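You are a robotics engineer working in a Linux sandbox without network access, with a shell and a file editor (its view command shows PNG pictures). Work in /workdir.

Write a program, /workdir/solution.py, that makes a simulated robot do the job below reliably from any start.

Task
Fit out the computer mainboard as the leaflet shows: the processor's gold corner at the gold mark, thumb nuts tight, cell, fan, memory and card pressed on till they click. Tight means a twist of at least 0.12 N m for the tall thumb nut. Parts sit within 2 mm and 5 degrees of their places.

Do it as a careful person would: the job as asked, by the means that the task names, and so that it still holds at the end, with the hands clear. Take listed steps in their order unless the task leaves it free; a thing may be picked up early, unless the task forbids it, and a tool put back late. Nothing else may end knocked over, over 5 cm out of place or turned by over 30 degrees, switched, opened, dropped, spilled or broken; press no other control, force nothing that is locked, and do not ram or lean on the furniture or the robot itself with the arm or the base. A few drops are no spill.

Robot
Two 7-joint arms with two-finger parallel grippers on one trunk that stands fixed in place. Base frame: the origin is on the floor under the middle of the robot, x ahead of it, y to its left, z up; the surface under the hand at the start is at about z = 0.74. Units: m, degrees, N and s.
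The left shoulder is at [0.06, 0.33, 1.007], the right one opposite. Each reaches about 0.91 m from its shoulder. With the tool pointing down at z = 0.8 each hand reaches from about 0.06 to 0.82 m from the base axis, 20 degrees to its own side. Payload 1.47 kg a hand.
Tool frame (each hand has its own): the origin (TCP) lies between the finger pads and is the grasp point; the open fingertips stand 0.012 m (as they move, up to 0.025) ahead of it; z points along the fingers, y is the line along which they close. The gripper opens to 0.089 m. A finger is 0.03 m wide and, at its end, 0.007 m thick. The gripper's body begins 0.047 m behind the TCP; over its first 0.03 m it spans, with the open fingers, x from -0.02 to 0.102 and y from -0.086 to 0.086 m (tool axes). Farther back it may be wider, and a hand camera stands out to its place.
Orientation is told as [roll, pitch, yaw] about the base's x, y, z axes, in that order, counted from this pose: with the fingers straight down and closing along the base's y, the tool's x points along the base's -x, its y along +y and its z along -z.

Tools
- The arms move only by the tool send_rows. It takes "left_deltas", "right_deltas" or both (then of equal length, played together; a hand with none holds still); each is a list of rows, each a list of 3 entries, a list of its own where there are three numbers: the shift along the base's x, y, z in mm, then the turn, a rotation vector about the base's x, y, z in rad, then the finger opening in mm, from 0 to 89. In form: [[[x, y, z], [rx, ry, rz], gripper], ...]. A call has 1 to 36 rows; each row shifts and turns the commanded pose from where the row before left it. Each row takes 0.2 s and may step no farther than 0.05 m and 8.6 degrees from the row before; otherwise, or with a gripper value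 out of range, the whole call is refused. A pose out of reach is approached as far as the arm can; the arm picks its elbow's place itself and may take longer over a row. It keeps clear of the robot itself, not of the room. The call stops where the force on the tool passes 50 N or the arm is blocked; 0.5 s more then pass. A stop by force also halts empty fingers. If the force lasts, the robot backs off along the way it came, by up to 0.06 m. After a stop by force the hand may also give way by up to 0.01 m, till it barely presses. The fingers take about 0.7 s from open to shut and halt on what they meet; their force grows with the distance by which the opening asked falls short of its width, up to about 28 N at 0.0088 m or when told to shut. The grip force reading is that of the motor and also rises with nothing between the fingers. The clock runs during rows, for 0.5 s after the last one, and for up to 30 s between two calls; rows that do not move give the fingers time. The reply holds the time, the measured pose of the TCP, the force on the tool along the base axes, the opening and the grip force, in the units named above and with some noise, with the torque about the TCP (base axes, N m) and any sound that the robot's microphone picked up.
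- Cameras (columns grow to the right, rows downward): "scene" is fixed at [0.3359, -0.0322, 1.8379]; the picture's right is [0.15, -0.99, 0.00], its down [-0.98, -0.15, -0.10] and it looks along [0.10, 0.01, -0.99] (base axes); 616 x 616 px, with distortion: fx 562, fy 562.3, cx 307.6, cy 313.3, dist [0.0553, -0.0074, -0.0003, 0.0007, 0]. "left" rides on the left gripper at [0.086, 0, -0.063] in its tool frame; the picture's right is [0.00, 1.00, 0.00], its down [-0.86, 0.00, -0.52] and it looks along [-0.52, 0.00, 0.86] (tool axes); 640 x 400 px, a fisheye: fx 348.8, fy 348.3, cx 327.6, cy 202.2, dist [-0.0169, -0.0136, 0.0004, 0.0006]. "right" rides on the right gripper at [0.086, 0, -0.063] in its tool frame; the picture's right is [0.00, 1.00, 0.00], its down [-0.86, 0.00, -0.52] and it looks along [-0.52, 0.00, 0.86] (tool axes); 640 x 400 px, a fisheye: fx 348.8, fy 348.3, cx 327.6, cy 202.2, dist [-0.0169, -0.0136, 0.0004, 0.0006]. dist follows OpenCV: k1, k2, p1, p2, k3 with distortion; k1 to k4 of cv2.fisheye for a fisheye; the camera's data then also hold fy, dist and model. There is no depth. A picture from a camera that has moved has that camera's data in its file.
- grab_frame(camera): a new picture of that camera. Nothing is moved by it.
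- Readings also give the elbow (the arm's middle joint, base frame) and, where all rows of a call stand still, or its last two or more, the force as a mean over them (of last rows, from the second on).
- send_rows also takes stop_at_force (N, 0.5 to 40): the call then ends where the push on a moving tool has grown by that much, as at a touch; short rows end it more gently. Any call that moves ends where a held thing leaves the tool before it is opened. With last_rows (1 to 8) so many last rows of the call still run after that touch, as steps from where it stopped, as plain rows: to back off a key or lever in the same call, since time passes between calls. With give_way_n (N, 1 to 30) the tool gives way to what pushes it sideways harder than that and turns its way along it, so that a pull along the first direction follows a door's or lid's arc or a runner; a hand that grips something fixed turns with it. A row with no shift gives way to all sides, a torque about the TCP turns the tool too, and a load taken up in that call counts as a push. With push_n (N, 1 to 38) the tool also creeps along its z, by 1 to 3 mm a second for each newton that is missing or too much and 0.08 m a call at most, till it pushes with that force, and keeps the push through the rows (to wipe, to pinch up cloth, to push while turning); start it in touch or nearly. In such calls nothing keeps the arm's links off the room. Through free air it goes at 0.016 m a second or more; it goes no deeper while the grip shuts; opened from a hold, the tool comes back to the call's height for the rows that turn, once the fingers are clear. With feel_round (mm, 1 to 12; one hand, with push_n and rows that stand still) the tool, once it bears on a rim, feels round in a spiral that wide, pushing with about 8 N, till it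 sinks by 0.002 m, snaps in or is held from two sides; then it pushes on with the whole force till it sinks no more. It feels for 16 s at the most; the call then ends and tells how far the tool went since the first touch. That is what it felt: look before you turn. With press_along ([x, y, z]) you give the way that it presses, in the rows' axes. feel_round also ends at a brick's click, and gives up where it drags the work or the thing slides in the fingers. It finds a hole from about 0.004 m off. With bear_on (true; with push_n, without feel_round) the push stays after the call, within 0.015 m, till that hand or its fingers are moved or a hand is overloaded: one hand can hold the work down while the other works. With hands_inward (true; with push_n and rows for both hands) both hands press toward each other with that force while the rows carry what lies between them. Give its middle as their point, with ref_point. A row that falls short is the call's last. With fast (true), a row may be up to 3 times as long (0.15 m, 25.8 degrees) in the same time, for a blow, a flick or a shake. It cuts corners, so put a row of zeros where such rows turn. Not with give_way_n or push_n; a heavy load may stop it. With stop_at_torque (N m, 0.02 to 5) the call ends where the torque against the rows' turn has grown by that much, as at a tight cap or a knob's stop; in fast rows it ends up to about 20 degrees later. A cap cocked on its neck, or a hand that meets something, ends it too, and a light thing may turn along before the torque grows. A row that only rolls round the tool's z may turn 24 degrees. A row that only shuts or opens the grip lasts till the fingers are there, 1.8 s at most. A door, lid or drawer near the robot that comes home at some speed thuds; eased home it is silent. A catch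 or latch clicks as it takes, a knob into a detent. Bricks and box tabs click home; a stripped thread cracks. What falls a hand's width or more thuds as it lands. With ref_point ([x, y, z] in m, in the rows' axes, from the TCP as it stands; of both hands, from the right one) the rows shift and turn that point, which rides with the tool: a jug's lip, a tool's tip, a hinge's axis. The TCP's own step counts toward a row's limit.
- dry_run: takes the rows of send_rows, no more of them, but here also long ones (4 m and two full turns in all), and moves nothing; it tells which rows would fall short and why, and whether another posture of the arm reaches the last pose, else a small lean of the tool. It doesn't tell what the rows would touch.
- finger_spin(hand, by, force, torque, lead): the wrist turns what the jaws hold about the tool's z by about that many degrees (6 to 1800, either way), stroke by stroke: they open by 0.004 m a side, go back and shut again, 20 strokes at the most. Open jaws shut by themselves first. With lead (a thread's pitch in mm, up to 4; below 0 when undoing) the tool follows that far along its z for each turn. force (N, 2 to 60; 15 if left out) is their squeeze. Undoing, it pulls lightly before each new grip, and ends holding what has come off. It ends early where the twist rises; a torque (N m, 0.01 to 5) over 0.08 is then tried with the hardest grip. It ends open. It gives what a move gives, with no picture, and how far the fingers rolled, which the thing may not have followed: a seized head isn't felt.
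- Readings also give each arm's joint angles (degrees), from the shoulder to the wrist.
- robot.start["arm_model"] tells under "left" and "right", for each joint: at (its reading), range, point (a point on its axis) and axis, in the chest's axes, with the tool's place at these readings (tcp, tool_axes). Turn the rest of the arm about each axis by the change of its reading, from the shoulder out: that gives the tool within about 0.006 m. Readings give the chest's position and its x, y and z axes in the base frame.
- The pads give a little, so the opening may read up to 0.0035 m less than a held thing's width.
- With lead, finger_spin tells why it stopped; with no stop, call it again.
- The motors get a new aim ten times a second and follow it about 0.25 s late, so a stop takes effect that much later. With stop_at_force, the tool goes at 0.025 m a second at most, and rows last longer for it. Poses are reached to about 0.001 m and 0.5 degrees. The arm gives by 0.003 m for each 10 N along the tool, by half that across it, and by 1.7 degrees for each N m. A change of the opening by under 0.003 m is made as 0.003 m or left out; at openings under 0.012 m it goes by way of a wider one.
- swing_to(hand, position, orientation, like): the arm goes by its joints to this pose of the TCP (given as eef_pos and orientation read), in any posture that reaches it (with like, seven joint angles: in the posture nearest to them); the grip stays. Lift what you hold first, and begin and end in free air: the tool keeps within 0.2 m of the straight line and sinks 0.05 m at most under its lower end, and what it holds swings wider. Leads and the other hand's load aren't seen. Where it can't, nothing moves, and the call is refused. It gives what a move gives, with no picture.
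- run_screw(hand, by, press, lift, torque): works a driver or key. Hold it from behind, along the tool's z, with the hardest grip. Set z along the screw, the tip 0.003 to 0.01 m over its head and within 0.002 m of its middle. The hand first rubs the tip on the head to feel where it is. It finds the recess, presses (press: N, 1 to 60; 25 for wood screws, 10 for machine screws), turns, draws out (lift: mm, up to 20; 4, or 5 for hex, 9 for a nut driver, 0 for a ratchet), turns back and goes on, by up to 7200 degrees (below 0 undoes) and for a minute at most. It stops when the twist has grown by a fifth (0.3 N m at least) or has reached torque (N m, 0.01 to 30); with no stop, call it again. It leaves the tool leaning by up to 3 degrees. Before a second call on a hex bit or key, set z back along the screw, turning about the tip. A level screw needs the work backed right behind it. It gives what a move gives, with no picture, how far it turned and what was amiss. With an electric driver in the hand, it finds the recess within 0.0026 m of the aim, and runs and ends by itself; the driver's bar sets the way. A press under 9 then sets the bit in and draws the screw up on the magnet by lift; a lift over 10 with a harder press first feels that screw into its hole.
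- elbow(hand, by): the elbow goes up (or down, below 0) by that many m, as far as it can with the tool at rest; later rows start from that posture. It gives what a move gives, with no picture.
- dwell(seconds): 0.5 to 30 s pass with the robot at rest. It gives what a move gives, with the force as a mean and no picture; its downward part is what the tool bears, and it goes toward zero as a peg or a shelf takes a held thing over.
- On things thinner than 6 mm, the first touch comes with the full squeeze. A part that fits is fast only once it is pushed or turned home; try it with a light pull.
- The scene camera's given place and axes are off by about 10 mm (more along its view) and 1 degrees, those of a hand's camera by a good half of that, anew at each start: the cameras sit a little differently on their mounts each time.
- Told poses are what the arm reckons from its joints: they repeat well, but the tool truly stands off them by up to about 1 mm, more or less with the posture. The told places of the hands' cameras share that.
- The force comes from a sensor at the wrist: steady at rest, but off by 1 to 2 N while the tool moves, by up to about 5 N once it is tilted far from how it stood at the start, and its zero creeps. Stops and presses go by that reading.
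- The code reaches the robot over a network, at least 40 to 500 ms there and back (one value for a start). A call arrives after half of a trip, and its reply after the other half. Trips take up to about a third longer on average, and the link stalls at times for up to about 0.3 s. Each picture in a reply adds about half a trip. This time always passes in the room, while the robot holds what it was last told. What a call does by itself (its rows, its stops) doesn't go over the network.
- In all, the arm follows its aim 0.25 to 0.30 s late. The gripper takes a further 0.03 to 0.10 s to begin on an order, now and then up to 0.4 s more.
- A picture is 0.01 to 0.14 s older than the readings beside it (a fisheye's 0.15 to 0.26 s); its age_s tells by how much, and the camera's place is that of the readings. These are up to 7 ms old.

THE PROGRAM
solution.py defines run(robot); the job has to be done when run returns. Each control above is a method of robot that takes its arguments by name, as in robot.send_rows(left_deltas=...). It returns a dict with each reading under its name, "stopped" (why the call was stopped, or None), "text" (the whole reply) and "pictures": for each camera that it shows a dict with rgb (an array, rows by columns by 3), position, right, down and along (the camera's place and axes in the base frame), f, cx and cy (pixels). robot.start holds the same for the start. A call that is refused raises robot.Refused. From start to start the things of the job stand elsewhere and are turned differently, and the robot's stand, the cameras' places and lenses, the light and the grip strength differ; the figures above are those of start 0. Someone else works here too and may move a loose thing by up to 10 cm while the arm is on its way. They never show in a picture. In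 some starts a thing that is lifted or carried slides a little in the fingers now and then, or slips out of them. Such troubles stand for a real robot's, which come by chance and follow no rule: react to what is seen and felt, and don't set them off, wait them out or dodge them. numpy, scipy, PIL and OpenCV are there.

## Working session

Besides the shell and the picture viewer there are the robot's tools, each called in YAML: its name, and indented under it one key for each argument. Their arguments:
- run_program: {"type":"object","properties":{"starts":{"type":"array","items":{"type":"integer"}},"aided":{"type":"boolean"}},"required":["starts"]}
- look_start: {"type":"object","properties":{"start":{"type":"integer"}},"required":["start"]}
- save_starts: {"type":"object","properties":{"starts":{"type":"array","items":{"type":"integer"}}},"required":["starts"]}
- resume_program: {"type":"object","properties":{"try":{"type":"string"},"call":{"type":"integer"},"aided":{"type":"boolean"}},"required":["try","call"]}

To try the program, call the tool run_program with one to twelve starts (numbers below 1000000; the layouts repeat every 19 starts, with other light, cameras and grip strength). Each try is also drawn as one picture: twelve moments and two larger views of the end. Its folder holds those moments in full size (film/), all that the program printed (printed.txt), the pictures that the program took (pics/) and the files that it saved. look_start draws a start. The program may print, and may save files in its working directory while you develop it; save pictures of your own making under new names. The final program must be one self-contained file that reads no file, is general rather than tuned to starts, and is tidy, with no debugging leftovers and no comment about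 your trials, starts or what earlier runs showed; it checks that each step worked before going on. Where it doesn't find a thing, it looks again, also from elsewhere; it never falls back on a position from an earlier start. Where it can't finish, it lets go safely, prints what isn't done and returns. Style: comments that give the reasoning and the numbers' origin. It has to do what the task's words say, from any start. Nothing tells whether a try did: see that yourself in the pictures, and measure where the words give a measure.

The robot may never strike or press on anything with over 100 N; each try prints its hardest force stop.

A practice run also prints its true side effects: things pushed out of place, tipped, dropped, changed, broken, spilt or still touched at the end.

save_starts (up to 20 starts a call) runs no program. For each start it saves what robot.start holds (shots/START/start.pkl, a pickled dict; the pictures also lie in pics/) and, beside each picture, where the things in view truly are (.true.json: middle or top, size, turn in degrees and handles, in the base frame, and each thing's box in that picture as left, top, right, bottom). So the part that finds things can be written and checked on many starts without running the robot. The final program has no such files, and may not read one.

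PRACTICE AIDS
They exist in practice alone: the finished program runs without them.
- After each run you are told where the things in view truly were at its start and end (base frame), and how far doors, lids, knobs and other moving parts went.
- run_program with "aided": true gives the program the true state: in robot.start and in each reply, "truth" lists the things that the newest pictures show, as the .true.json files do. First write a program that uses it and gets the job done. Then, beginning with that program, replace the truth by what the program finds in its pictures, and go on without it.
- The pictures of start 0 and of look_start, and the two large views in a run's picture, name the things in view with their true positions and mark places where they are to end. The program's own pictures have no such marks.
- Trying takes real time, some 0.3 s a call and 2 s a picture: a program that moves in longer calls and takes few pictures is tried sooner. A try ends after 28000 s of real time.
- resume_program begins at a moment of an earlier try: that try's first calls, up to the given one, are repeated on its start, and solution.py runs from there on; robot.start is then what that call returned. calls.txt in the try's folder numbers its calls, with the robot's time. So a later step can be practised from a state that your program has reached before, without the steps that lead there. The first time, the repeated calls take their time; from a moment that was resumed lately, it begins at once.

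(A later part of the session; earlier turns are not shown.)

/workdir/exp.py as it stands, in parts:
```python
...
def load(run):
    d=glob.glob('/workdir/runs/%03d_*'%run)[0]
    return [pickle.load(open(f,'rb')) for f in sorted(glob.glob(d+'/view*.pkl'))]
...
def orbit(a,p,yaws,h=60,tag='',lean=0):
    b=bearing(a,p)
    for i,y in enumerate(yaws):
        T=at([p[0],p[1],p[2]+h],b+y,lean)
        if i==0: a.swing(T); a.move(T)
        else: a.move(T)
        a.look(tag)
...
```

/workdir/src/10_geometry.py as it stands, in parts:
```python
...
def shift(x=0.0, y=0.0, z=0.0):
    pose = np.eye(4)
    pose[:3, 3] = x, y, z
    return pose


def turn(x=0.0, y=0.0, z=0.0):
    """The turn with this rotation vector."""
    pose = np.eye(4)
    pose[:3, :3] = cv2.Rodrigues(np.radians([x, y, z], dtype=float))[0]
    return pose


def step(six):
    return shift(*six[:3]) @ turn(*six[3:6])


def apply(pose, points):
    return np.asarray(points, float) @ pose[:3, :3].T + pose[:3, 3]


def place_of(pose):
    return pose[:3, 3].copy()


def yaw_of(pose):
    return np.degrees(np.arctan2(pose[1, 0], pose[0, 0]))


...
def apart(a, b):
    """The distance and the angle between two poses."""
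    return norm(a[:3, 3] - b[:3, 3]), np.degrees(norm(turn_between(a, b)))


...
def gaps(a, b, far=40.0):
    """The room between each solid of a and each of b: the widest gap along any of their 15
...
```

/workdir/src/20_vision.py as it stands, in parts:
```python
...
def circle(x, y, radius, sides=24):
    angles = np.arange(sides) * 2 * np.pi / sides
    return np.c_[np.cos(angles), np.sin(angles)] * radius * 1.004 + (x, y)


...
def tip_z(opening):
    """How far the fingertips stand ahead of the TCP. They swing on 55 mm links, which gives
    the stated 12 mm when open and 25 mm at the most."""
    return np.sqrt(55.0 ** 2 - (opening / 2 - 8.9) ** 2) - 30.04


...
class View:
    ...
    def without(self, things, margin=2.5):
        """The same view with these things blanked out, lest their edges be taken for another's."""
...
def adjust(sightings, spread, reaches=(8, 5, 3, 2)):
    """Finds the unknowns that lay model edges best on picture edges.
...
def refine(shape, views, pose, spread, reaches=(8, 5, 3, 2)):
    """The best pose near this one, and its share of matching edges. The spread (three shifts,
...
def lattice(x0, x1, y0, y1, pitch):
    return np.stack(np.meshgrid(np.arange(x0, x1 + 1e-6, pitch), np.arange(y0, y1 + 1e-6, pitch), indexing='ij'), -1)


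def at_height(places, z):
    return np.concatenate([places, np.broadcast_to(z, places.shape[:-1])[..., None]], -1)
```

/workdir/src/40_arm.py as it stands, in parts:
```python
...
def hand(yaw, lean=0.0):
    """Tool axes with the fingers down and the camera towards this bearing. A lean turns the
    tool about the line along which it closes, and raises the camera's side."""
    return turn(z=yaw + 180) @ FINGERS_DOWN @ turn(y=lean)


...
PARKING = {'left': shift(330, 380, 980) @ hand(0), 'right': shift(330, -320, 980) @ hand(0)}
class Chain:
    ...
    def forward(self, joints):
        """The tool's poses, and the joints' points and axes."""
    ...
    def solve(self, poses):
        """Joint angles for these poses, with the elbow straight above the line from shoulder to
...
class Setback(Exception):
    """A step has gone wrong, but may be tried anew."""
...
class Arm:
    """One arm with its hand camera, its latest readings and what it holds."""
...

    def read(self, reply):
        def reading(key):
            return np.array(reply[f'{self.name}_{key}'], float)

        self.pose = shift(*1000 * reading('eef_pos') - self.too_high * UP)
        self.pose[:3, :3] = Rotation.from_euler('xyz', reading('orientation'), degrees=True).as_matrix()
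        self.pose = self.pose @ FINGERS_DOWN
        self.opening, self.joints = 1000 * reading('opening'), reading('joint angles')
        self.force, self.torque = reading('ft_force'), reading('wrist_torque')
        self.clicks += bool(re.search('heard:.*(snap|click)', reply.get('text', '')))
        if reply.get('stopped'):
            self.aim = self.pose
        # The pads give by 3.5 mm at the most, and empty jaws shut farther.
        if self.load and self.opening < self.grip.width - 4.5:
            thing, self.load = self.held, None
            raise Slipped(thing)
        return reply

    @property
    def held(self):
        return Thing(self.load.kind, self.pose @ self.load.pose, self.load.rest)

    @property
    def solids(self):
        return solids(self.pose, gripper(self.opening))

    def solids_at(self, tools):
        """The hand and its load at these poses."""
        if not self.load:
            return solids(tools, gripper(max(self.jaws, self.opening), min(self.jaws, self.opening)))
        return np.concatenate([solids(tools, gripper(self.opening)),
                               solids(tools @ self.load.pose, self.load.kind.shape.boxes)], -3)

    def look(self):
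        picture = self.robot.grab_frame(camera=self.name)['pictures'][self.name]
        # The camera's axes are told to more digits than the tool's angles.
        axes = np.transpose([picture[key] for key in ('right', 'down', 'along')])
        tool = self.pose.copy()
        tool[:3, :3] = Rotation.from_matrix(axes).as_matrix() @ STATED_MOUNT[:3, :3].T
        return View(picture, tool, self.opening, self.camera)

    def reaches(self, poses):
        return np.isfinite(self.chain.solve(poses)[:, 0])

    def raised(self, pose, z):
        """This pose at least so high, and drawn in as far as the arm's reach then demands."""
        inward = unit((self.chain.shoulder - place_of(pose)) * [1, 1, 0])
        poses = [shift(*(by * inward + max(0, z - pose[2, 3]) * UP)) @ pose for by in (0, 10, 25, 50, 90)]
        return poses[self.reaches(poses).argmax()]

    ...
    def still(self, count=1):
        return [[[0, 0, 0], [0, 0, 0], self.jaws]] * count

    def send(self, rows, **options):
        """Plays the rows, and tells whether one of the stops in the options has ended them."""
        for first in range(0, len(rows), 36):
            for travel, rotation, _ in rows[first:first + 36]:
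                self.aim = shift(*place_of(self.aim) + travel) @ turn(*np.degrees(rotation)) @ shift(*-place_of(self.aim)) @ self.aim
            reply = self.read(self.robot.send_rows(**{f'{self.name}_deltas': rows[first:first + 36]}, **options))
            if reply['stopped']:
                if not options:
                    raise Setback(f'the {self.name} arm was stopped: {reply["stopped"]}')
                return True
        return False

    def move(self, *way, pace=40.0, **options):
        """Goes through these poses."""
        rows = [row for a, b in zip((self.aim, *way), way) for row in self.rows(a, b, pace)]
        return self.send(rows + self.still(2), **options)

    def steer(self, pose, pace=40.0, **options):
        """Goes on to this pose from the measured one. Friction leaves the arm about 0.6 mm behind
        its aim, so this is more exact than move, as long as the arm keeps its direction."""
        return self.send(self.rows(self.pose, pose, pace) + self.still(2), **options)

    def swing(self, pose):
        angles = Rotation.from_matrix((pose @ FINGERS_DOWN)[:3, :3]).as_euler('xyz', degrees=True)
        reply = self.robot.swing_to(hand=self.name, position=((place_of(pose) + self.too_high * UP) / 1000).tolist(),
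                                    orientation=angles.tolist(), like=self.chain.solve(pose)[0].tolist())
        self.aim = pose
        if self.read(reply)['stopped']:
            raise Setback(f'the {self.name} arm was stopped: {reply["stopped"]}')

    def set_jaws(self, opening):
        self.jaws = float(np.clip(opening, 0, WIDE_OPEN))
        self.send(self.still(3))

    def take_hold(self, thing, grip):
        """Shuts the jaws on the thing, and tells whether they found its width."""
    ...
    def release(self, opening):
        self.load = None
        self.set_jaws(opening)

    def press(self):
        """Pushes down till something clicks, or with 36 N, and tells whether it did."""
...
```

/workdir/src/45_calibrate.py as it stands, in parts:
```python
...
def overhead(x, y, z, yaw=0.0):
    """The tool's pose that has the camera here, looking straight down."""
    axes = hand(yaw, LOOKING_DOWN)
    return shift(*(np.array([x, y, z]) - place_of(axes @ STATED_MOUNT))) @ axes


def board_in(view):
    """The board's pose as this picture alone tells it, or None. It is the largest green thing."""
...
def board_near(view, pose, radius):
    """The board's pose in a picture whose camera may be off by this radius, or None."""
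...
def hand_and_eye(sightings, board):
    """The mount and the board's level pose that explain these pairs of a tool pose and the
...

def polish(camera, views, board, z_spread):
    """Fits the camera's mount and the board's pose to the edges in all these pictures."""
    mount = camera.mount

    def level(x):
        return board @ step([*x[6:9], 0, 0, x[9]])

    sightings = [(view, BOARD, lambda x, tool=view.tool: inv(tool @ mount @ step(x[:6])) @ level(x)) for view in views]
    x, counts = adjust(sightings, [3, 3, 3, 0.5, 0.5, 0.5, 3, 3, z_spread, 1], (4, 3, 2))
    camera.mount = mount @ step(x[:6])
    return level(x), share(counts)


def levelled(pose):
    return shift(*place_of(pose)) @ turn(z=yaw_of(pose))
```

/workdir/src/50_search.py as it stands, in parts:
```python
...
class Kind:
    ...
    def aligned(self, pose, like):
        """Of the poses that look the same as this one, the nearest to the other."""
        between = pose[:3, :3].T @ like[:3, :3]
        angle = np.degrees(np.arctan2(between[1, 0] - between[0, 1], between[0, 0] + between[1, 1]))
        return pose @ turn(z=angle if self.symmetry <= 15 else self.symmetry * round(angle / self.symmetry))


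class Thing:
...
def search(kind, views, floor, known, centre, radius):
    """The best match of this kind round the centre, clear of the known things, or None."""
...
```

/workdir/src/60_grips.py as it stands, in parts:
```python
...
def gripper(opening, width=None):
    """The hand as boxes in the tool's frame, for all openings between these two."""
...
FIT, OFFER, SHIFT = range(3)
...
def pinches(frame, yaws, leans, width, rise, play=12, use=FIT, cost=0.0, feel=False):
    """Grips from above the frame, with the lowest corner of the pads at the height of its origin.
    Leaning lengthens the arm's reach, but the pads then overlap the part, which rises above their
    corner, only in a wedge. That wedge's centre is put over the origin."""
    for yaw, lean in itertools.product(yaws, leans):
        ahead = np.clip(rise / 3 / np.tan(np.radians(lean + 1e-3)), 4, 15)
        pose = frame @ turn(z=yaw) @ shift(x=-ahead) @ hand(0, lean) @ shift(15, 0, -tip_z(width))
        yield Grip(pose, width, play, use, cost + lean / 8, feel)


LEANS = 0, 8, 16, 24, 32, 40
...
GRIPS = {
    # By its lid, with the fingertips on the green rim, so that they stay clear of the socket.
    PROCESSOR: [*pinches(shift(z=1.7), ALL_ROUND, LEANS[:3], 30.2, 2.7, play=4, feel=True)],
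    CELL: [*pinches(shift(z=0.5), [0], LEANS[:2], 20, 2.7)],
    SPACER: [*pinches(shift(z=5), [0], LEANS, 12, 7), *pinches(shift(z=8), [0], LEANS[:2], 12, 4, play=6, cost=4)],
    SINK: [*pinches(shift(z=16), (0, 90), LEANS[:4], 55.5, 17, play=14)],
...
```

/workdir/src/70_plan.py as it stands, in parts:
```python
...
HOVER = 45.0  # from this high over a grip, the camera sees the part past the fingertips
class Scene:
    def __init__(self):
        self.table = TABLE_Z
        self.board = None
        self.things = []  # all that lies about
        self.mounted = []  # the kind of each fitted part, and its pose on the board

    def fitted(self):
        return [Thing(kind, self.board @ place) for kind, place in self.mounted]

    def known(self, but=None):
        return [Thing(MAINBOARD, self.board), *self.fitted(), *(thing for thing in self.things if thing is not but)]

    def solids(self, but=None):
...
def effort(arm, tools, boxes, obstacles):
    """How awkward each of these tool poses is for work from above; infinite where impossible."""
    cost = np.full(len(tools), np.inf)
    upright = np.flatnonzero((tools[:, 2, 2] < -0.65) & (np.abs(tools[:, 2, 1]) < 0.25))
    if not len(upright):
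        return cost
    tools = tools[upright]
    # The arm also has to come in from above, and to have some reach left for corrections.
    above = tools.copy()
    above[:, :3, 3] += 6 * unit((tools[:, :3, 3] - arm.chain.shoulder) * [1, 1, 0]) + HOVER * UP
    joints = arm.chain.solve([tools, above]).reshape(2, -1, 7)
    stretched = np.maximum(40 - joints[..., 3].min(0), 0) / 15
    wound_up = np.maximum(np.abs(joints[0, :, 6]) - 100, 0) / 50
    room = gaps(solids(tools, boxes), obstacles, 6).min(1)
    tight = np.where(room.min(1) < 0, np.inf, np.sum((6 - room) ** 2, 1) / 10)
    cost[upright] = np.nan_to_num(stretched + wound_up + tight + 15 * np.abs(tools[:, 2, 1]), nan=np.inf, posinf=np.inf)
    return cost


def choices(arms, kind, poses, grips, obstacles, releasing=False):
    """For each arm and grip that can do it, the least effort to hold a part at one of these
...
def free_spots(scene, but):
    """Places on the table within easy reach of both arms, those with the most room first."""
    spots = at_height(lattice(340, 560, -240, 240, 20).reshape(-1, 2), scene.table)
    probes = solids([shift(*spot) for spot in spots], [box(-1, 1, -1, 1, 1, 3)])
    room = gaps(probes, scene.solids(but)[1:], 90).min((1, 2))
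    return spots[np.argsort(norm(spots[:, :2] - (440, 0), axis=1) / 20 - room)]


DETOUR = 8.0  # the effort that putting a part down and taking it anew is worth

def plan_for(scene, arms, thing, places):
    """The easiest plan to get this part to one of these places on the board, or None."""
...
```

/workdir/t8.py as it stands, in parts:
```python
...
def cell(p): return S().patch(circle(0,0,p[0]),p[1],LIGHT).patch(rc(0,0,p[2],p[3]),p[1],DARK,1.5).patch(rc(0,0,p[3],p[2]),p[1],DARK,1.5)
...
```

```bash
cd /workdir; python3 - <<'EOF'
def sub(path, old, new, count=1):
    s=open(path).read(); assert old in s, (path, old); open(path,'w').write(s.replace(old,new,count))
p='src/70_plan.py'
sub(p,"        self.table = TABLE_Z\n","")
s=open(p).read().replace('self.table','TABLE_Z').replace('scene.table','TABLE_Z'); open(p,'w').write(s)
sub(p,'''        return [Thing(MAINBOARD, self.board), *self.fitted(), *(thing for thing in self.things if thing is not but)]
''','''        if self.board is None:
            return []
        return [Thing(MAINBOARD, self.board), *self.fitted(), *(thing for thing in self.things if thing is not but)]

    def loose(self, kind):
        return [thing for thing in self.things if thing.kind is kind]
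''')
sub(p,'''    room = gaps(solids(tools, boxes), obstacles, 6).min(1)
    tight = np.where(room.min(1) < 0, np.inf, np.sum((6 - room) ** 2, 1) / 10)
    cost[upright] = np.nan_to_num(stretched + wound_up + tight + 15 * np.abs(tools[:, 2, 1]), nan=np.inf, posinf=np.inf)
    return cost
''','''    room = gaps(solids(tools, boxes), obstacles, 4).min(1)
    tight = np.sum((4 - room) ** 2, 1) / 4
    # The wrist keeps clear of the other arm, and of whatever may stand beside the table.
    wrists = tools[:, :2, 3] - 250 * tools[:, :2, 2]
    barred = (room.min(1) < 0) | (np.abs(wrists[:, 1]) > np.maximum(np.abs(tools[:, 1, 3]), 350) + 20)
    for name, parking in PARKING.items():
        barred |= (name != arm.name) & (norm(wrists - parking[:2, 3], axis=1) < 220)
    cost[upright] = np.where(barred | np.isnan(stretched), np.inf, stretched + wound_up + tight + 15 * np.abs(tools[:, 2, 1]))
    return cost
''')
sub('src/60_grips.py','cost + lean / 8','cost + lean / 6')
s=open('src/45_calibrate.py').read()
s=s.replace('''def levelled(pose):
    return shift(*place_of(pose)) @ turn(z=yaw_of(pose))
''','''def levelled(board):
    """The board's pose, put flat on the table."""
    return shift(*board[:2, 3], TABLE_Z + TRAY) @ turn(z=yaw_of(board))


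def colour_balance(views, board):
    """The gains that make the rim of the board's steel tray the slightly bluish grey that it is."""
    rim = [place for along in range(-90, 91, 6) for side in (-102, 102) for place in ((along, side), (side, along))]
    rim = apply(board, at_height(np.array(rim, float), -9.0))
    colour = np.median(np.concatenate([view.colours(rim) for view in views]), 0)
    return np.float32(colour.mean() / colour * [0.98, 0.99, 1.03])


def bare_spots(views, board):
    """Places on the table before the board, those with the plainest surroundings first."""
    grid = at_height(lattice(-260, -100, -140, 140, 2) + board[:2, 3], TABLE_Z)
    clutter = np.inf
    for view in views:
        colours, shown = view.plan(grid)
        edges = norm(cv2.morphologyEx(colours, cv2.MORPH_GRADIENT, np.ones((3, 3))), axis=-1)
        edges = np.where(shown, edges, 1000).astype(np.float32)
        clutter = np.minimum(clutter, cv2.dilate(edges, np.ones((33, 33)), borderValue=1000))
    return grid[::8, ::8].reshape(-1, 3)[np.argsort(clutter[::8, ::8].ravel())]
''')
open('src/45_calibrate.py','w').write(s)
EOF
cat > src/80_job.py <<'EOF'
# ---------------------------------------------------------------------------
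# The job
# ---------------------------------------------------------------------------


class Seat:
    """Where the parts of a kind go on the board, and four heights of their foot there: clear of
    all that is in the way, low enough to have entered, where it is let go, and at home."""

    def __init__(self, places, clear, entered, release, home):
        self.places = [np.array(place, float) for place in places]
        self.clear, self.entered, self.release, self.home = clear, entered, release, home


# In the leaflet's order. The heights come from lowering each part till it touches.
SEATS = {
    PROCESSOR: Seat([SOCKET], 8, 6.8, 3.1, 3.1),
    CELL: Seat([HOLDER], 7, 4.2, 2.2, 1),
    SPACER: Seat(STUDS, 28.5, 20, 4, 0),
    SINK: Seat([SOCKET], 24, 12, 7.4, 7.4),
    NUT: Seat(STUDS, 28.5, 22, 18.7, 13.7),
    FAN: Seat([SOCKET], 49, 44.5, 41, 41),
    STICK: Seat([(x, 21.4) for x in MEMORY_SLOTS], 15, 10.5, 1, 1),
    CARD: Seat([(-22, CARD_SLOT)], 12, 5, 0.7, 0.7),
}
CLICKING = FAN, STICK, CARD

# Big and plain things come first, so that they are blanked out when the small ones are sought.
SEARCH_ORDER = LEAFLET, PEG_MAT, CLIP_MAT, STICK, CARD, FAN, SINK, PROCESSOR, NUT, CELL, SPACER
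# Small parts are first sought within this distance of the peg mat, on which they are laid out.
NEAR_PEG_MAT = {PROCESSOR: 120, NUT: 270, CELL: 110, SPACER: 280}
CONVINCING = 8  # the least evidence for a find

# Places for the hand cameras: those that cover the table round the board, and those for its rims.
SURVEY = (740, 100), (780, 380), (600, 380), (430, 400), (400, 100), (760, -280), (580, -280), (410, -200)
WIDER_SURVEY = (330, 330), (450, 540), (680, 540), (600, 200), (330, 60), (560, -100), (800, -100), (330, -250)

# Offsets (mm) at which a part is tried in turn; the seats take a part from about 0.7 mm off.
TRIALS = [(0, 0), (0, 0), *circle(0, 0, 0.9, 4), *circle(0, 0, 1.8, 6)]

PITCH = 0.8  # mm a turn; the studs are M5


class Unfinished(Exception):
    """The job can't go on."""


class Job:
    def __init__(self, robot):
        self.robot, self.scene = robot, Scene()
        self.arms = Arm(robot, 'left'), Arm(robot, 'right')
        self.free = {kind: list(seat.places) for kind, seat in SEATS.items()}  # the places not yet filled
        self.doubted = []  # finds that a closer look didn't bear out

    def other(self, arm):
        return self.arms[arm is self.arms[0]]

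    # -- Getting about --------------------------------------------------------

    def room(self, arm, tools):
        """The least room round the hand and its load at each of these poses."""
        other = self.other(arm)
        obstacles = np.concatenate([self.scene.solids(), other.solids_at(other.pose)])
        return gaps(arm.solids_at(np.asarray(tools)), obstacles).min((1, 2))

    def travel(self, arm, goal):
        """Goes up, swings across at the least height that leaves room all the way, and comes down."""
        ways = []
        for z in np.arange(min(arm.pose[2, 3], goal[2, 3]), 1100, 20):
            start, end = arm.raised(arm.pose, z), arm.raised(goal, z)
            first, last = arm.chain.solve([start, end])
            if np.isfinite(last).all():
                path = np.linspace(np.where(np.isnan(first), arm.joints, first), last, 30)
                ways.append((self.room(arm, arm.chain.forward(path)[0]).min(), start, end))
                if ways[-1][0] > 14:
                    break
        room, start, end = max(ways, key=lambda way: way[0], default=(0, None, None))
        if room <= 3:
            raise Setback(f'the {arm.name} arm has no free way')
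        if apart(start, arm.pose)[0] > 1:
            arm.move(start)
        try:
            arm.swing(end)
        except self.robot.Refused as refusal:
            raise Setback(f'the {arm.name} arm has no free way: {refusal}')
        arm.move(goal)

    def park(self, arm):
        if apart(arm.pose, arm.parking)[0] > 10:
            self.travel(arm, arm.parking)

    def look_down(self, x, y, z=1000.0, arm=None):
        """A picture from over this place, or from as near as the arm on that side gets."""
        arm = arm or self.arms[bool(y < 0)]
        self.park(self.other(arm))
        arm.jaws = 20.0  # at this opening the fingers hide the least
        # Farther to the right, the forearm would come near the wall beside the table.
        self.travel(arm, arm.raised(overhead(np.clip(x, 330, 780), np.clip(y, -300, 560), z), 0))
        return arm.look()

    # -- Calibrating ----------------------------------------------------------

    def calibrate(self, arm):
        """Finds the board, and from it how the camera really sits on this hand."""
        side = 1 if arm.name == 'left' else -1
        for x, y in (560, 30 + 40 * side), (660, 30 + 40 * side), (620, 30 - 60 * side), (520, 30 + 160 * side):
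            views = [self.look_down(x, y, 1080, arm)]
            board = board_in(views[0])
            if board is None:
                continue
            sightings = [(views[0].tool, inv(views[0].pose) @ board)]
            arm.camera.mount, board = hand_and_eye(sightings, levelled(board))
            self.scene.board = levelled(board)
            # Turning the tool tells where the camera sits, and shifting it tells how it is turned.
            for yaw, aside in (45, 35), (130, -35), (-130, 35), (-45, -35):
                out = board[:2, 3] + (-25, aside) - arm.chain.shoulder[:2]
                place = arm.chain.shoulder[:2] + out * min(1, 660 / norm(out))
                self.travel(arm, shift(*place, TABLE_Z + TRAY + 95) @ hand(np.degrees(np.arctan2(out[1], out[0])) + yaw))
                view = arm.look()
                seen = board_near(view, board, 24)
                if seen is not None:
                    views.append(view)
                    sightings.append((view.tool, inv(view.pose) @ seen))
                    arm.camera.mount, board = hand_and_eye(sightings, board)
            if len(views) < 4:
                continue
            # The pictures tell heights to only about 2 mm; a touch tells them far better.
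            too_high = self.touch_table(arm, bare_spots(views, board)) - TABLE_Z
            board, agreement = polish(arm.camera, views, shift(z=too_high) @ levelled(board))
            if agreement > 0.6:
                arm.camera.balance = arm.camera.balance * colour_balance(views, board)
                arm.count_heights_from(too_high)
                self.scene.board = levelled(board)
                return
        raise Unfinished('the mainboard was not found')

    def touch_table(self, arm, spots):
        """The table's height as this arm reads it."""
        for spot in spots[:30:6]:
            arm.jaws = 0.0
            touching = shift(*spot) @ hand(0) @ shift(z=-tip_z(0))
            self.travel(arm, shift(z=60) @ touching)
            if not arm.steer(shift(z=5) @ touching, pace=3, stop_at_force=5):
                arm.send(arm.still(12), push_n=4)
            height = arm.pose[2, 3] - tip_z(0)
            arm.move(shift(z=60) @ touching)
            if abs(height - TABLE_Z) < 2.5:  # else something lies there; the cell is the thinnest, at 3.2 mm
                return height
        return TABLE_Z

    # -- Keeping track of things ----------------------------------------------

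    def missing(self, kind):
        return (len(self.free[kind]) if kind in SEATS else 1) - len(self.scene.loose(kind))

    def find(self, kind, views, areas):
        """Adds the best match from the first of these areas that has a good one to the scene."""
        known = self.scene.known() + [thing for thing in self.doubted if thing.kind is kind]
        for centre, radius in areas:
            thing = search(kind, views, self.scene.floor, known, centre, radius)
            if thing and thing.evidence > CONVINCING:
                self.scene.things.append(thing)
                return thing
        return None

    def survey(self, places):
        """Looks the table over from these places, and finds whatever is missing from the scene."""
        views = [self.look_down(x, y) for x, y in places]
        board = place_of(self.scene.board)
        for kind in SEARCH_ORDER:
            areas = [(board + (190, 0, 0), 200)] if kind is LEAFLET else [(board, 700)]
            if kind in NEAR_PEG_MAT:
                areas[:0] = [(place_of(mat.pose), NEAR_PEG_MAT[kind] + more)
                             for mat in self.scene.loose(PEG_MAT) for more in (0, 150)]
            while self.missing(kind) > 0 and self.find(kind, views, areas):
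                pass

    def seek(self, thing):
        """Looks for a thing that is no longer where it was, and may lie a hand's width away."""
        place = thing.middle
        views = [self.look_down(place[0] + ahead, place[1] + aside, 980) for ahead, aside in ((-20, 50), (-20, -50))]
        return self.find(thing.kind, views, [(place, 60), (place, 150), (place, 260)])

    def examine(self, arm, thing, hover):
        """The thing as it shows from the hover and from beside it, or None if it is gone."""
        beside = np.array([shift(z=25) @ hover @ shift(*offset) for offset in ((0, 40), (0, -40), (30, 0), (-30, 0), (0, 0))])
        self.travel(arm, beside[(arm.reaches(beside) & (self.room(arm, beside) > 10)).argmax()])
        views = [arm.look()]
        arm.move(hover)
        views.append(arm.look())
        for radius, least in (10, 0.35), (130, 0.55):
            seen = search(thing.kind, views, self.scene.floor, self.scene.known(but=thing), thing.middle, radius)
            if seen and seen.share > least:
                return seen
        return None

    def sight_board(self, arm):
        """Takes a picture, and brings the board's pose up to date from it."""
        view = arm.look()
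        bare = view.without(self.scene.fitted() + ([arm.held] if arm.load else []))
        board = levelled(self.scene.board)
        seen, agreement = refine(BOARD, [bare], board, [5, 5, 0.5, 0.1, 0.1, 3], (10, 6, 4, 3, 2))
        if agreement < 0.4:
            seen = board_near(bare, board, 110)
            if seen is None:
                raise Setback('the mainboard is not where it was')
        self.scene.board = seen
        return view

    def sight_load(self, arm, views):
        """Brings the held thing's pose in the hand up to date. The other hand's camera may join in;
        returns the thing's pose as that arm reckons it, since the two differ by about a millimetre."""
        pads = shift(z=tip_z(arm.grip.width) - 4)
        before = arm.load.pose

        def in_tool(x):
            return pads @ step(x[:6]) @ inv(pads) @ before

        def own(x):
            return inv(arm.camera.mount) @ in_tool(x)

        sightings = [(view, arm.load.kind.shape, own) if view.camera is arm.camera else
                     (view.without([arm], 0), arm.load.kind.shape,
                      lambda x, view=view: inv(view.pose) @ shift(*x[6:]) @ arm.pose @ in_tool(x)) for view in views]
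        x, counts = adjust(sightings, [1.5, 0.3, 0.7, 0.4, 2, 0.4, 0.8, 0.8, 0.8], (8, 5, 3, 2))
        arm.load.pose = in_tool(x)
        return shift(*x[6:]) @ arm.held.pose

    # -- Taking a part --------------------------------------------------------

    def choose(self, kind):
        """The part of this kind that is easiest to fit, and the plan for it."""
        places = np.array([shift(*place, SEATS[kind].release) for place in self.free[kind]])
        for survey in None, SURVEY, WIDER_SURVEY, SURVEY + WIDER_SURVEY:
            if survey:
                self.survey(survey)
            best = None
            for thing in self.scene.loose(kind):
                plan = plan_for(self.scene, self.arms, thing, places)
                if plan and (not best or plan.cost < best[1].cost):
                    best = thing, plan
                if best and best[1].cost < DETOUR:
                    break
            if best:
                return best
            if self.scene.loose(kind) and self.missing(kind) <= 0:
                raise Unfinished(f'the {kind.name} lies where neither hand can take it')
            if survey is WIDER_SURVEY:
                self.doubted.clear()
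        raise Unfinished(f'no {kind.name} was found')

    def pick_up(self, thing, plan):
        arm, grip, kind = plan.arm, plan.grip, thing.kind
        self.park(self.other(arm))
        arm.jaws = grip.open
        seen = self.examine(arm, thing, shift(z=HOVER) @ plan.start @ grip.pose)
        self.scene.things.remove(thing)
        if not seen:
            self.doubted.append(thing)
            self.seek(thing)
            raise Setback(f'the {kind.name} is not where it was')
        seen.pose = kind.aligned(seen.pose, plan.start)
        tool = seen.pose @ grip.pose
        distance, angle = apart(seen.pose, plan.start)
        if distance > 8 or angle > 15 or np.isinf(effort(arm, tool[None], gripper(grip.open, grip.width), self.scene.solids())[0]):
            self.scene.things.append(seen)
            raise Setback(f'the {kind.name} lies otherwise than it did')
        blocked = arm.steer(shift(z=HOVER - 10) @ tool) or arm.steer(shift(z=8) @ tool, pace=3, stop_at_force=5)
        if not blocked:
            if arm.steer(shift(z=-1.5 * grip.feel) @ tool, pace=0.6, stop_at_force=3):
                blocked = arm.pose[2, 3] > tool[2, 3] + 3
                arm.move(shift(z=0.5) @ arm.pose)
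        if blocked or not arm.take_hold(seen, grip):
            arm.set_jaws(grip.open)
            arm.move(shift(z=HOVER) @ tool)
            self.seek(seen)
            raise Setback(f'the fingers did not get hold of the {kind.name}')
        arm.move(shift(z=20) @ arm.aim, pace=5)
        arm.move(shift(z=HOVER - 20) @ arm.aim)

    def hand_over(self, giver, taker, hold, given, taken):
        kind = giver.load.kind
        self.travel(giver, given @ inv(giver.load.pose))
        views = [giver.look()]
        self.sight_load(giver, views)
        taker.jaws = hold.open
        tool = kind.aligned(giver.held.pose, taken) @ hold.pose
        self.travel(taker, tool @ shift(z=-80))
        taker.move(tool @ shift(z=-30))
        part = Thing(kind, kind.aligned(self.sight_load(giver, views + [taker.look()]), taken), giver.load.rest)
        tool = part.pose @ hold.pose
        taker.steer(tool @ shift(z=-20))
        if taker.steer(tool, pace=1.5, stop_at_force=5) or not taker.take_hold(part, hold):
            taker.set_jaws(hold.open)
            taker.move(tool @ shift(z=-80))
            raise Setback(f'the {taker.name} hand did not get hold of the {kind.name}')
        giver.release(giver.grip.open)
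        giver.move(giver.aim @ shift(z=-30), pace=10)
        self.sight_load(taker, [taker.look(), giver.look()])
        giver.move(giver.aim @ shift(z=-50))
        self.park(giver)

    def put_down(self, arm, goal):
        """Lays the held thing on the table at this pose."""
        tool = goal @ inv(arm.load.pose)
        self.travel(arm, shift(z=HOVER) @ tool)
        self.sight_load(arm, [arm.look()])
        tool = goal @ inv(arm.load.pose)
        if not arm.steer(shift(z=8) @ tool, pace=3, stop_at_force=5):
            arm.steer(shift(z=-4) @ tool, pace=0.7, stop_at_force=3)
        thing = arm.held
        arm.release(arm.grip.open)
        arm.move(shift(z=HOVER) @ arm.pose)
        self.scene.things.append(thing)

    # -- Fitting a part -------------------------------------------------------

    def insert(self, arm, place):
        """Lowers the held part into its seat, given as a pose on the board, and lets go."""
        kind = arm.load.kind
        seat = SEATS[kind]

        def tool(height, offset=(0, 0)):
            return self.scene.board @ shift(*offset, height - place[2, 3]) @ place @ inv(arm.load.pose)

        self.travel(arm, tool(seat.clear + 25))
        self.sight_load(arm, [self.sight_board(arm)])
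        for offset in TRIALS:
            arm.move(tool(seat.clear + 12))
            arm.steer(tool(seat.clear + 7))
            self.sight_load(arm, [self.sight_board(arm)])
            arm.steer(tool(seat.clear + 3, offset))
            arm.steer(tool(seat.clear, offset))
            lowest = seat.entered - 1 if kind in CLICKING else seat.release - 1
            arm.steer(tool(lowest, offset), pace=0.7, stop_at_force=4)
            if (inv(self.scene.board) @ arm.held.pose)[2, 3] < seat.entered and (kind not in CLICKING or arm.press()):
                arm.release(arm.grip.release)
                arm.move(shift(z=10) @ arm.pose, pace=3)
                arm.move(shift(z=HOVER - 10) @ arm.aim)
                return
            arm.move(shift(z=seat.clear + 3 - (inv(self.scene.board) @ arm.held.pose)[2, 3]) @ arm.pose, pace=3)
        raise Setback(f'the {kind.name} does not go in')

    def press_cell(self, arm, cell):
        """The fingers that hold the cell would land on its holder, so it is pressed with their tips."""
        ways = choices([arm], CELL, [cell], FINGERTIPS, self.scene.solids())
        (_, grip), (_, cell) = min(ways.items(), key=lambda way: way[1][0])
        arm.jaws = 0.0
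        self.travel(arm, shift(z=20) @ cell @ grip.pose)
        arm.steer(shift(z=3) @ cell @ grip.pose, pace=3, stop_at_force=5)
        clicked = arm.press()
        arm.move(shift(z=HOVER) @ cell @ grip.pose)
        return clicked

    def stroke_for(self, nut):
        """The arm and the tool's poses, 7.5 degrees apart and clockwise, for the best stroke at this nut."""
        best = np.inf, None, None, None
        turns = np.array([turn(z=-angle) for angle in np.arange(0, 360, 7.5)])
        for arm, grip in itertools.product(self.arms, (grip for grip in GRIPS[NUT] if grip.use == FIT)):
            tools = nut @ turns @ grip.pose
            cost = effort(arm, tools, gripper(grip.open, grip.width), self.scene.solids())
            for first, count in itertools.product(range(len(turns)), (29, 23, 17, 13, 9, 6)):
                run = (first + np.arange(count)) % len(turns)
                total = cost[run].max() + grip.cost + 60 / count + (arm.pose[2, 3] > 950)
                if total < best[0]:
                    best = total, arm, grip, tools[run]
        if best[1] is None:
            raise Unfinished('neither hand can turn the thumb nut')
        return best[1:]

    def tighten(self, place):
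        """Runs the nut down its stud stroke by stroke, and tightens it."""
        seat = SEATS[NUT]
        arm, grip, tools = self.stroke_for(self.scene.board @ shift(*place, seat.release))
        self.park(self.other(arm))
        arm.jaws = grip.open
        before = self.scene.board
        self.travel(arm, shift(z=25) @ tools[0])
        self.sight_board(arm)
        tools = self.scene.board @ inv(before) @ tools
        arm.steer(shift(z=14) @ tools[0])
        if arm.steer(tools[0], pace=1.5, stop_at_force=5):
            raise Setback('the fingers do not get round the thumb nut')
        upright = tools[0, 2, 2] < -0.999
        turned, stops = 0.0, 0
        while stops < 3:
            if turned > 9 * 360:
                raise Setback('the thumb nut does not come tight')
            arm.set_jaws(grip.shut)
            if abs(arm.opening - grip.width) > 3.5:
                raise Setback('the thumb nut is not on its stud')
            # The twist is asked with a margin, and slowly, as the arm follows its stop 0.25 s late.
            pace = 3 if stops else 7.5 if not upright else 22.5 if turned < 5 * 360 else 15
            angle = min(7.5 * (len(tools) - 1), 36 * pace)
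            start, count = arm.pose, int(np.ceil(angle / pace))
            sunk = min(turned / 360 * PITCH, seat.release - seat.home)
            sinks = min((turned + angle) / 360 * PITCH, seat.release - seat.home) - sunk
            stopped = arm.orbit(self.scene.board @ shift(*place), -angle, -sinks, count, stop_at_torque=0.2 if stops else 0.1)
            stops = stops + 1 if stopped else 0
            if stopped:
                angle = (yaw_of(start) - yaw_of(arm.pose) + 20) % 360 - 20
            turned += angle
            arm.set_jaws(grip.open)
            if stops < 3:
                arm.orbit(self.scene.board @ shift(*place), angle, 0, int(np.ceil(abs(angle) / (22.5 if upright else 7.5) + 1e-3)))
                if stopped:
                    arm.steer(shift(z=-sunk) @ tools[0])
        arm.move(shift(z=HOVER) @ arm.pose)
        return arm

    def in_place(self, arm, kind, place):
        """Whether a picture shows the part at home."""
        view = self.sight_board(arm)
        home = self.scene.board @ place
        pose, agreement = refine(kind.shape, [view.without(self.scene.fitted()[-0:][:0])], home, [1.5, 1.5, 1, 1, 1, 2])
        distance, angle = apart(kind.aligned(pose, home), home)
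        return agreement > 0.3 and distance < 2 and angle < 5

    def fit(self, kind):
        """Fits one more part of this kind, or, if none lies well for that, lays one down anew."""
        thing, plan = self.choose(kind)
        self.pick_up(thing, plan)
        arm = plan.arm
        if not plan.final:
            self.put_down(arm, plan.goal)
            return
        place = inv(self.scene.board) @ plan.goal
        if plan.handover:
            self.hand_over(arm, *plan.handover)
            arm = plan.handover[0]
        self.insert(arm, place)
        home = shift(z=SEATS[kind].home - place[2, 3]) @ place
        if kind is CELL and not self.press_cell(arm, self.scene.board @ place):
            raise Setback('the cell does not click')
        if kind is NUT:
            arm = self.tighten(place[:2, 3])
        self.in_place(arm, kind, home)
        self.scene.mounted.append((kind, home))
        self.free[kind] = [free for free in self.free[kind] if norm(free - place[:2, 3]) > 3]

    def recover(self, setback):
        """Frees the hands, and finds again what has fallen."""
        for arm in self.arms:
            if arm.load:
                self.put_down(arm, resting_place(self.scene, arm))
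        if isinstance(setback, Slipped):
            self.seek(setback.thing)

    def work(self):
        for arm in reversed(self.arms):
            self.calibrate(arm)
        self.survey(SURVEY)
        for kind in SEATS:
            setbacks = 0
            while self.free[kind]:
                try:
                    self.fit(kind)
                except Setback as setback:
                    print(f'{setback}; trying again')
                    setbacks += 1
                    if setbacks > 8:
                        raise Unfinished(setback)
                    self.recover(setback)


def run(robot):
    job = Job(robot)
    try:
        job.work()
    except (Unfinished, Setback) as reason:
        print(f'Stopped, as {reason}. Not done:', ', '.join(f'{len(free)} x {kind.name}' for kind, free in job.free.items() if free))
    for arm in job.arms:
        job.park(arm)
EOF
python3 - <<'EOF'
def sub(path, old, new, count=1):
    s=open(path).read(); assert old in s, (path, old); open(path,'w').write(s.replace(old,new,count))
sub('/workdir/src/45_calibrate.py','def polish(camera, views, board, z_spread):\n    """Fits the camera\'s mount and the board\'s pose to the edges in all these pictures."""','def polish(camera, views, board):\n    """Fits the camera\'s mount and the board\'s place on the table to the edges in all these pictures."""')
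sub('/workdir/src/45_calibrate.py','3, 3, z_spread, 1], (4, 3, 2))','3, 3, 0, 1], (6, 4, 3, 2))')
sub('/workdir/src/40_arm.py','''    def swing(self, pose):''','''    def orbit(self, centre, angle, rise, count, **options):
        """Turns about the vertical through the centre, in so many rows."""
        about = shift(*place_of(centre))
        way = [about @ shift(z=rise * part) @ turn(z=angle * part) @ inv(about) @ self.aim for part in np.linspace(0, 1, count + 1)]
        rows = [[(place_of(b) - place_of(a)).tolist(), [0, 0, np.radians(angle / count)], self.jaws] for a, b in zip(way, way[1:])]
        return self.send(rows + self.still(), **options)

    def swing(self, pose):''')
sub('/workdir/src/40_arm.py','''    @property
    def held(self):''','''    def count_heights_from(self, too_high):
        self.too_high += too_high
        self.pose, self.aim = shift(z=-too_high) @ self.pose, shift(z=-too_high) @ self.aim

    @property
    def held(self):''')
sub('/workdir/src/40_arm.py','''        if reply.get('stopped'):
            self.aim = self.pose
''','''        # A stop or a push moves the commanded pose, too.
        if reply.get('stopped') or pushed:
            self.aim = self.pose
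''')
sub('/workdir/src/40_arm.py','def read(self, reply):','def read(self, reply, pushed=False):')
sub('/workdir/src/40_arm.py',"rows[first:first + 36]}, **options))","rows[first:first + 36]}, **options), 'push_n' in options)")
s=open('/workdir/src/60_grips.py').read()
s=s.rstrip()+'''
# The shut fingers, set on top of the cell.
FINGERTIPS = [*pinches(shift(z=3.2), [0], LEANS[:3], 0, 0.1, play=0)]


'''
open('/workdir/src/60_grips.py','w').write(s)
sub('/workdir/src/70_plan.py','''DETOUR = 8.0''','''def resting_place(scene, arm):
    """A pose in which the arm can lay down what it holds: as it lay before, or else on its foot."""
    kind, spot = arm.load.kind, shift(*free_spots(scene, None)[0])
    for rest in [rest.pose for rest in kind.rests] + [np.eye(4)]:
        poses = np.array([spot @ turn(z=yaw) @ rest @ turned for yaw in range(0, 360, 30) for turned in kind.turns])
        cost = effort(arm, shift(z=3) @ poses @ inv(arm.load.pose), gripper(arm.grip.open, arm.grip.width), scene.solids())
        if np.isfinite(cost.min()):
            break
    return poses[cost.argmin()]


DETOUR = 8.0''')
EOF
tail -c 200 src/70_plan.py | cat -A | tail -5; grep -n "" src/45_calibrate.py | tail -5
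```

```text
wn + onward.cost + DETOUR < best.cost:$
                        best = Plan(cost + down + onward.cost + DETOUR, arm, grip, start, goal, final=False)$
    return best if np.isfinite(best.cost) else None$
86:        colours, shown = view.plan(grid)
87:        edges = norm(cv2.morphologyEx(colours, cv2.MORPH_GRADIENT, np.ones((3, 3))), axis=-1)
88:        edges = np.where(shown, edges, 1000).astype(np.float32)
89:        clutter = np.minimum(clutter, cv2.dilate(edges, np.ones((33, 33)), borderValue=1000))
90:    return grid[::8, ::8].reshape(-1, 3)[np.argsort(clutter[::8, ::8].ravel())]
```

run_program:
  starts: [0,4]
  aided: true

```text
start 0: the program ran to its end; ended at 597 s after 303 calls; force stops 0; side effects: none; picture: runs/021_start0/film.png
truly, at the start (base frame, m): computer mainboard middle [0.629, 0.021, 0.761], turned -88.0 degrees; processor middle [0.56, 0.205, 0.753], turned -90.0 degrees; finned heat sink middle [0.524, -0.182, 0.759], turned 176.0 degrees; nylon spacer middle [0.718, 0.228, 0.75], turned -31.0 degrees; nylon spacer middle [0.618, 0.328, 0.75], turned 126.0 degrees; nylon spacer middle [0.388, 0.355, 0.746], turned 30.0 degrees; nylon spacer middle [0.423, 0.043, 0.746], turned 33.0 degrees; coin cell middle [0.56, 0.29, 0.753], turned -90.0 degrees; tall thumb nut middle [0.711, 0.417, 0.747], turned -5.0 degrees; tall thumb nut middle [0.666, 0.306, 0.752], turned -138.0 degrees; tall thumb nut middle [0.664, 0.257, 0.752], turned -75.0 degrees; tall thumb nut middle [0.77, 0.211, 0.747], turned -8.0 degrees; square fan middle [0.394, -0.282, 0.747], turned 132.0 degrees; memory stick middle [0.679, -0.189, 0.761], turned -83.0 degrees; memory stick middle [0.684, -0.231, 0.761], turned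 -83.0 degrees; network card middle [0.636, -0.314, 0.752], turned -105.0 degrees
truly, at the end (base frame, m): computer mainboard middle [0.629, 0.021, 0.761], turned -88.0 degrees; processor middle [0.661, 0.04, 0.762], turned -88.0 degrees; finned heat sink middle [0.524, -0.182, 0.759], turned 176.0 degrees; nylon spacer middle [0.625, 0.001, 0.762], turned -24.0 degrees; nylon spacer middle [0.622, 0.076, 0.762], turned 18.0 degrees; nylon spacer middle [0.388, 0.355, 0.746], turned 30.0 degrees; nylon spacer middle [0.698, 0.079, 0.762], turned 27.0 degrees; coin cell middle [0.585, 0.078, 0.759], turned -168.0 degrees; tall thumb nut middle [0.711, 0.417, 0.747], turned -5.0 degrees; tall thumb nut middle [0.664, 0.308, 0.752], turned 158.0 degrees; tall thumb nut middle [0.666, 0.257, 0.752], turned -11.0 degrees; tall thumb nut middle [0.77, 0.211, 0.747], turned -8.0 degrees; square fan middle [0.394, -0.282, 0.747], turned 132.0 degrees; memory stick middle [0.679, -0.191, 0.761], turned -83.0 degrees; memory stick middle [0.684, -0.233, 0.761], turned -83.0 degrees; network card middle [0.636, -0.316, 0.752], turned -105.0 degrees
the cell has slipped out of the fingers; trying again
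the spacer is not where it was; trying again
the spacer lies otherwise than it did; trying again
the fingers did not get hold of the spacer; trying again
the spacer lies otherwise than it did; trying again
the fingers did not get hold of the spacer; trying again
the spacer lies otherwise than it did; trying again
the spacer is not where it was; trying again
Stopped, as the spacer lies where neither hand can take it. Not done: 1 x spacer, 1 x heat sink, 4 x thumb nut, 1 x fan, 2 x memory stick, 1 x card

start 4: the program ran to its end; ended at 1692 s after 861 calls; force stops 0; side effects: none; picture: runs/021_start4/film.png
truly, at the start (base frame, m): computer mainboard middle [0.618, 0.015, 0.761], turned -90.0 degrees; processor middle [0.525, 0.223, 0.753], turned -66.0 degrees; finned heat sink middle [0.503, -0.2, 0.759], turned -153.0 degrees; nylon spacer middle [0.756, -0.002, 0.746], turned -3.0 degrees; nylon spacer middle [0.633, 0.376, 0.75], turned -153.0 degrees; nylon spacer middle [0.649, 0.311, 0.75], turned 45.0 degrees; nylon spacer middle [0.474, 0.103, 0.746], turned -14.0 degrees; coin cell middle [0.489, 0.3, 0.753], turned -66.0 degrees; tall thumb nut middle [0.759, 0.37, 0.747], turned 37.0 degrees; tall thumb nut middle [0.797, 0.248, 0.748], turned 53.0 degrees; tall thumb nut middle [0.682, 0.322, 0.749], turned 145.0 degrees; tall thumb nut middle [0.673, 0.265, 0.752], turned -118.0 degrees; square fan middle [0.402, -0.313, 0.747], turned -34.0 degrees; memory stick middle [0.679, -0.155, 0.761], turned -96.0 degrees; memory stick middle [0.674, -0.197, 0.761], turned -96.0 degrees; network card middle [0.69, -0.301, 0.752], turned -110.0 degrees
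truly, at the end (base frame, m): computer mainboard middle [0.618, 0.015, 0.761], turned -90.0 degrees; finned heat sink middle [0.65, 0.034, 0.783], turned -90.0 degrees; nylon spacer middle [0.688, 0.071, 0.762], turned -35.0 degrees; nylon spacer middle [0.612, 0.071, 0.762], turned 110.0 degrees; nylon spacer middle [0.612, -0.004, 0.762], turned -155.0 degrees; coin cell middle [0.576, 0.073, 0.759], turned 22.0 degrees; tall thumb nut middle [0.613, -0.004, 0.793], turned -144.0 degrees; tall thumb nut middle [0.613, 0.071, 0.793], turned -130.0 degrees; tall thumb nut middle [0.688, -0.004, 0.793], turned 64.0 degrees; tall thumb nut middle [0.688, 0.071, 0.793], turned 169.0 degrees; square fan middle [0.65, 0.034, 0.805], turned 90.0 degrees; memory stick middle [0.64, -0.038, 0.775], turned -90.0 degrees; memory stick middle [0.64, -0.058, 0.774], turned -90.0 degrees; network card middle [0.547, 0.045, 0.789], turned -90.0 degrees; peg rest middle [0.564, 0.301, 0.748], turned -66.0 degrees; card rest middle [0.671, -0.228, 0.746], turned -96.0 degrees
the thumb nut lies otherwise than it did; trying again
the thumb nut lies otherwise than it did; trying again
the thumb nut lies otherwise than it did; trying again
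```

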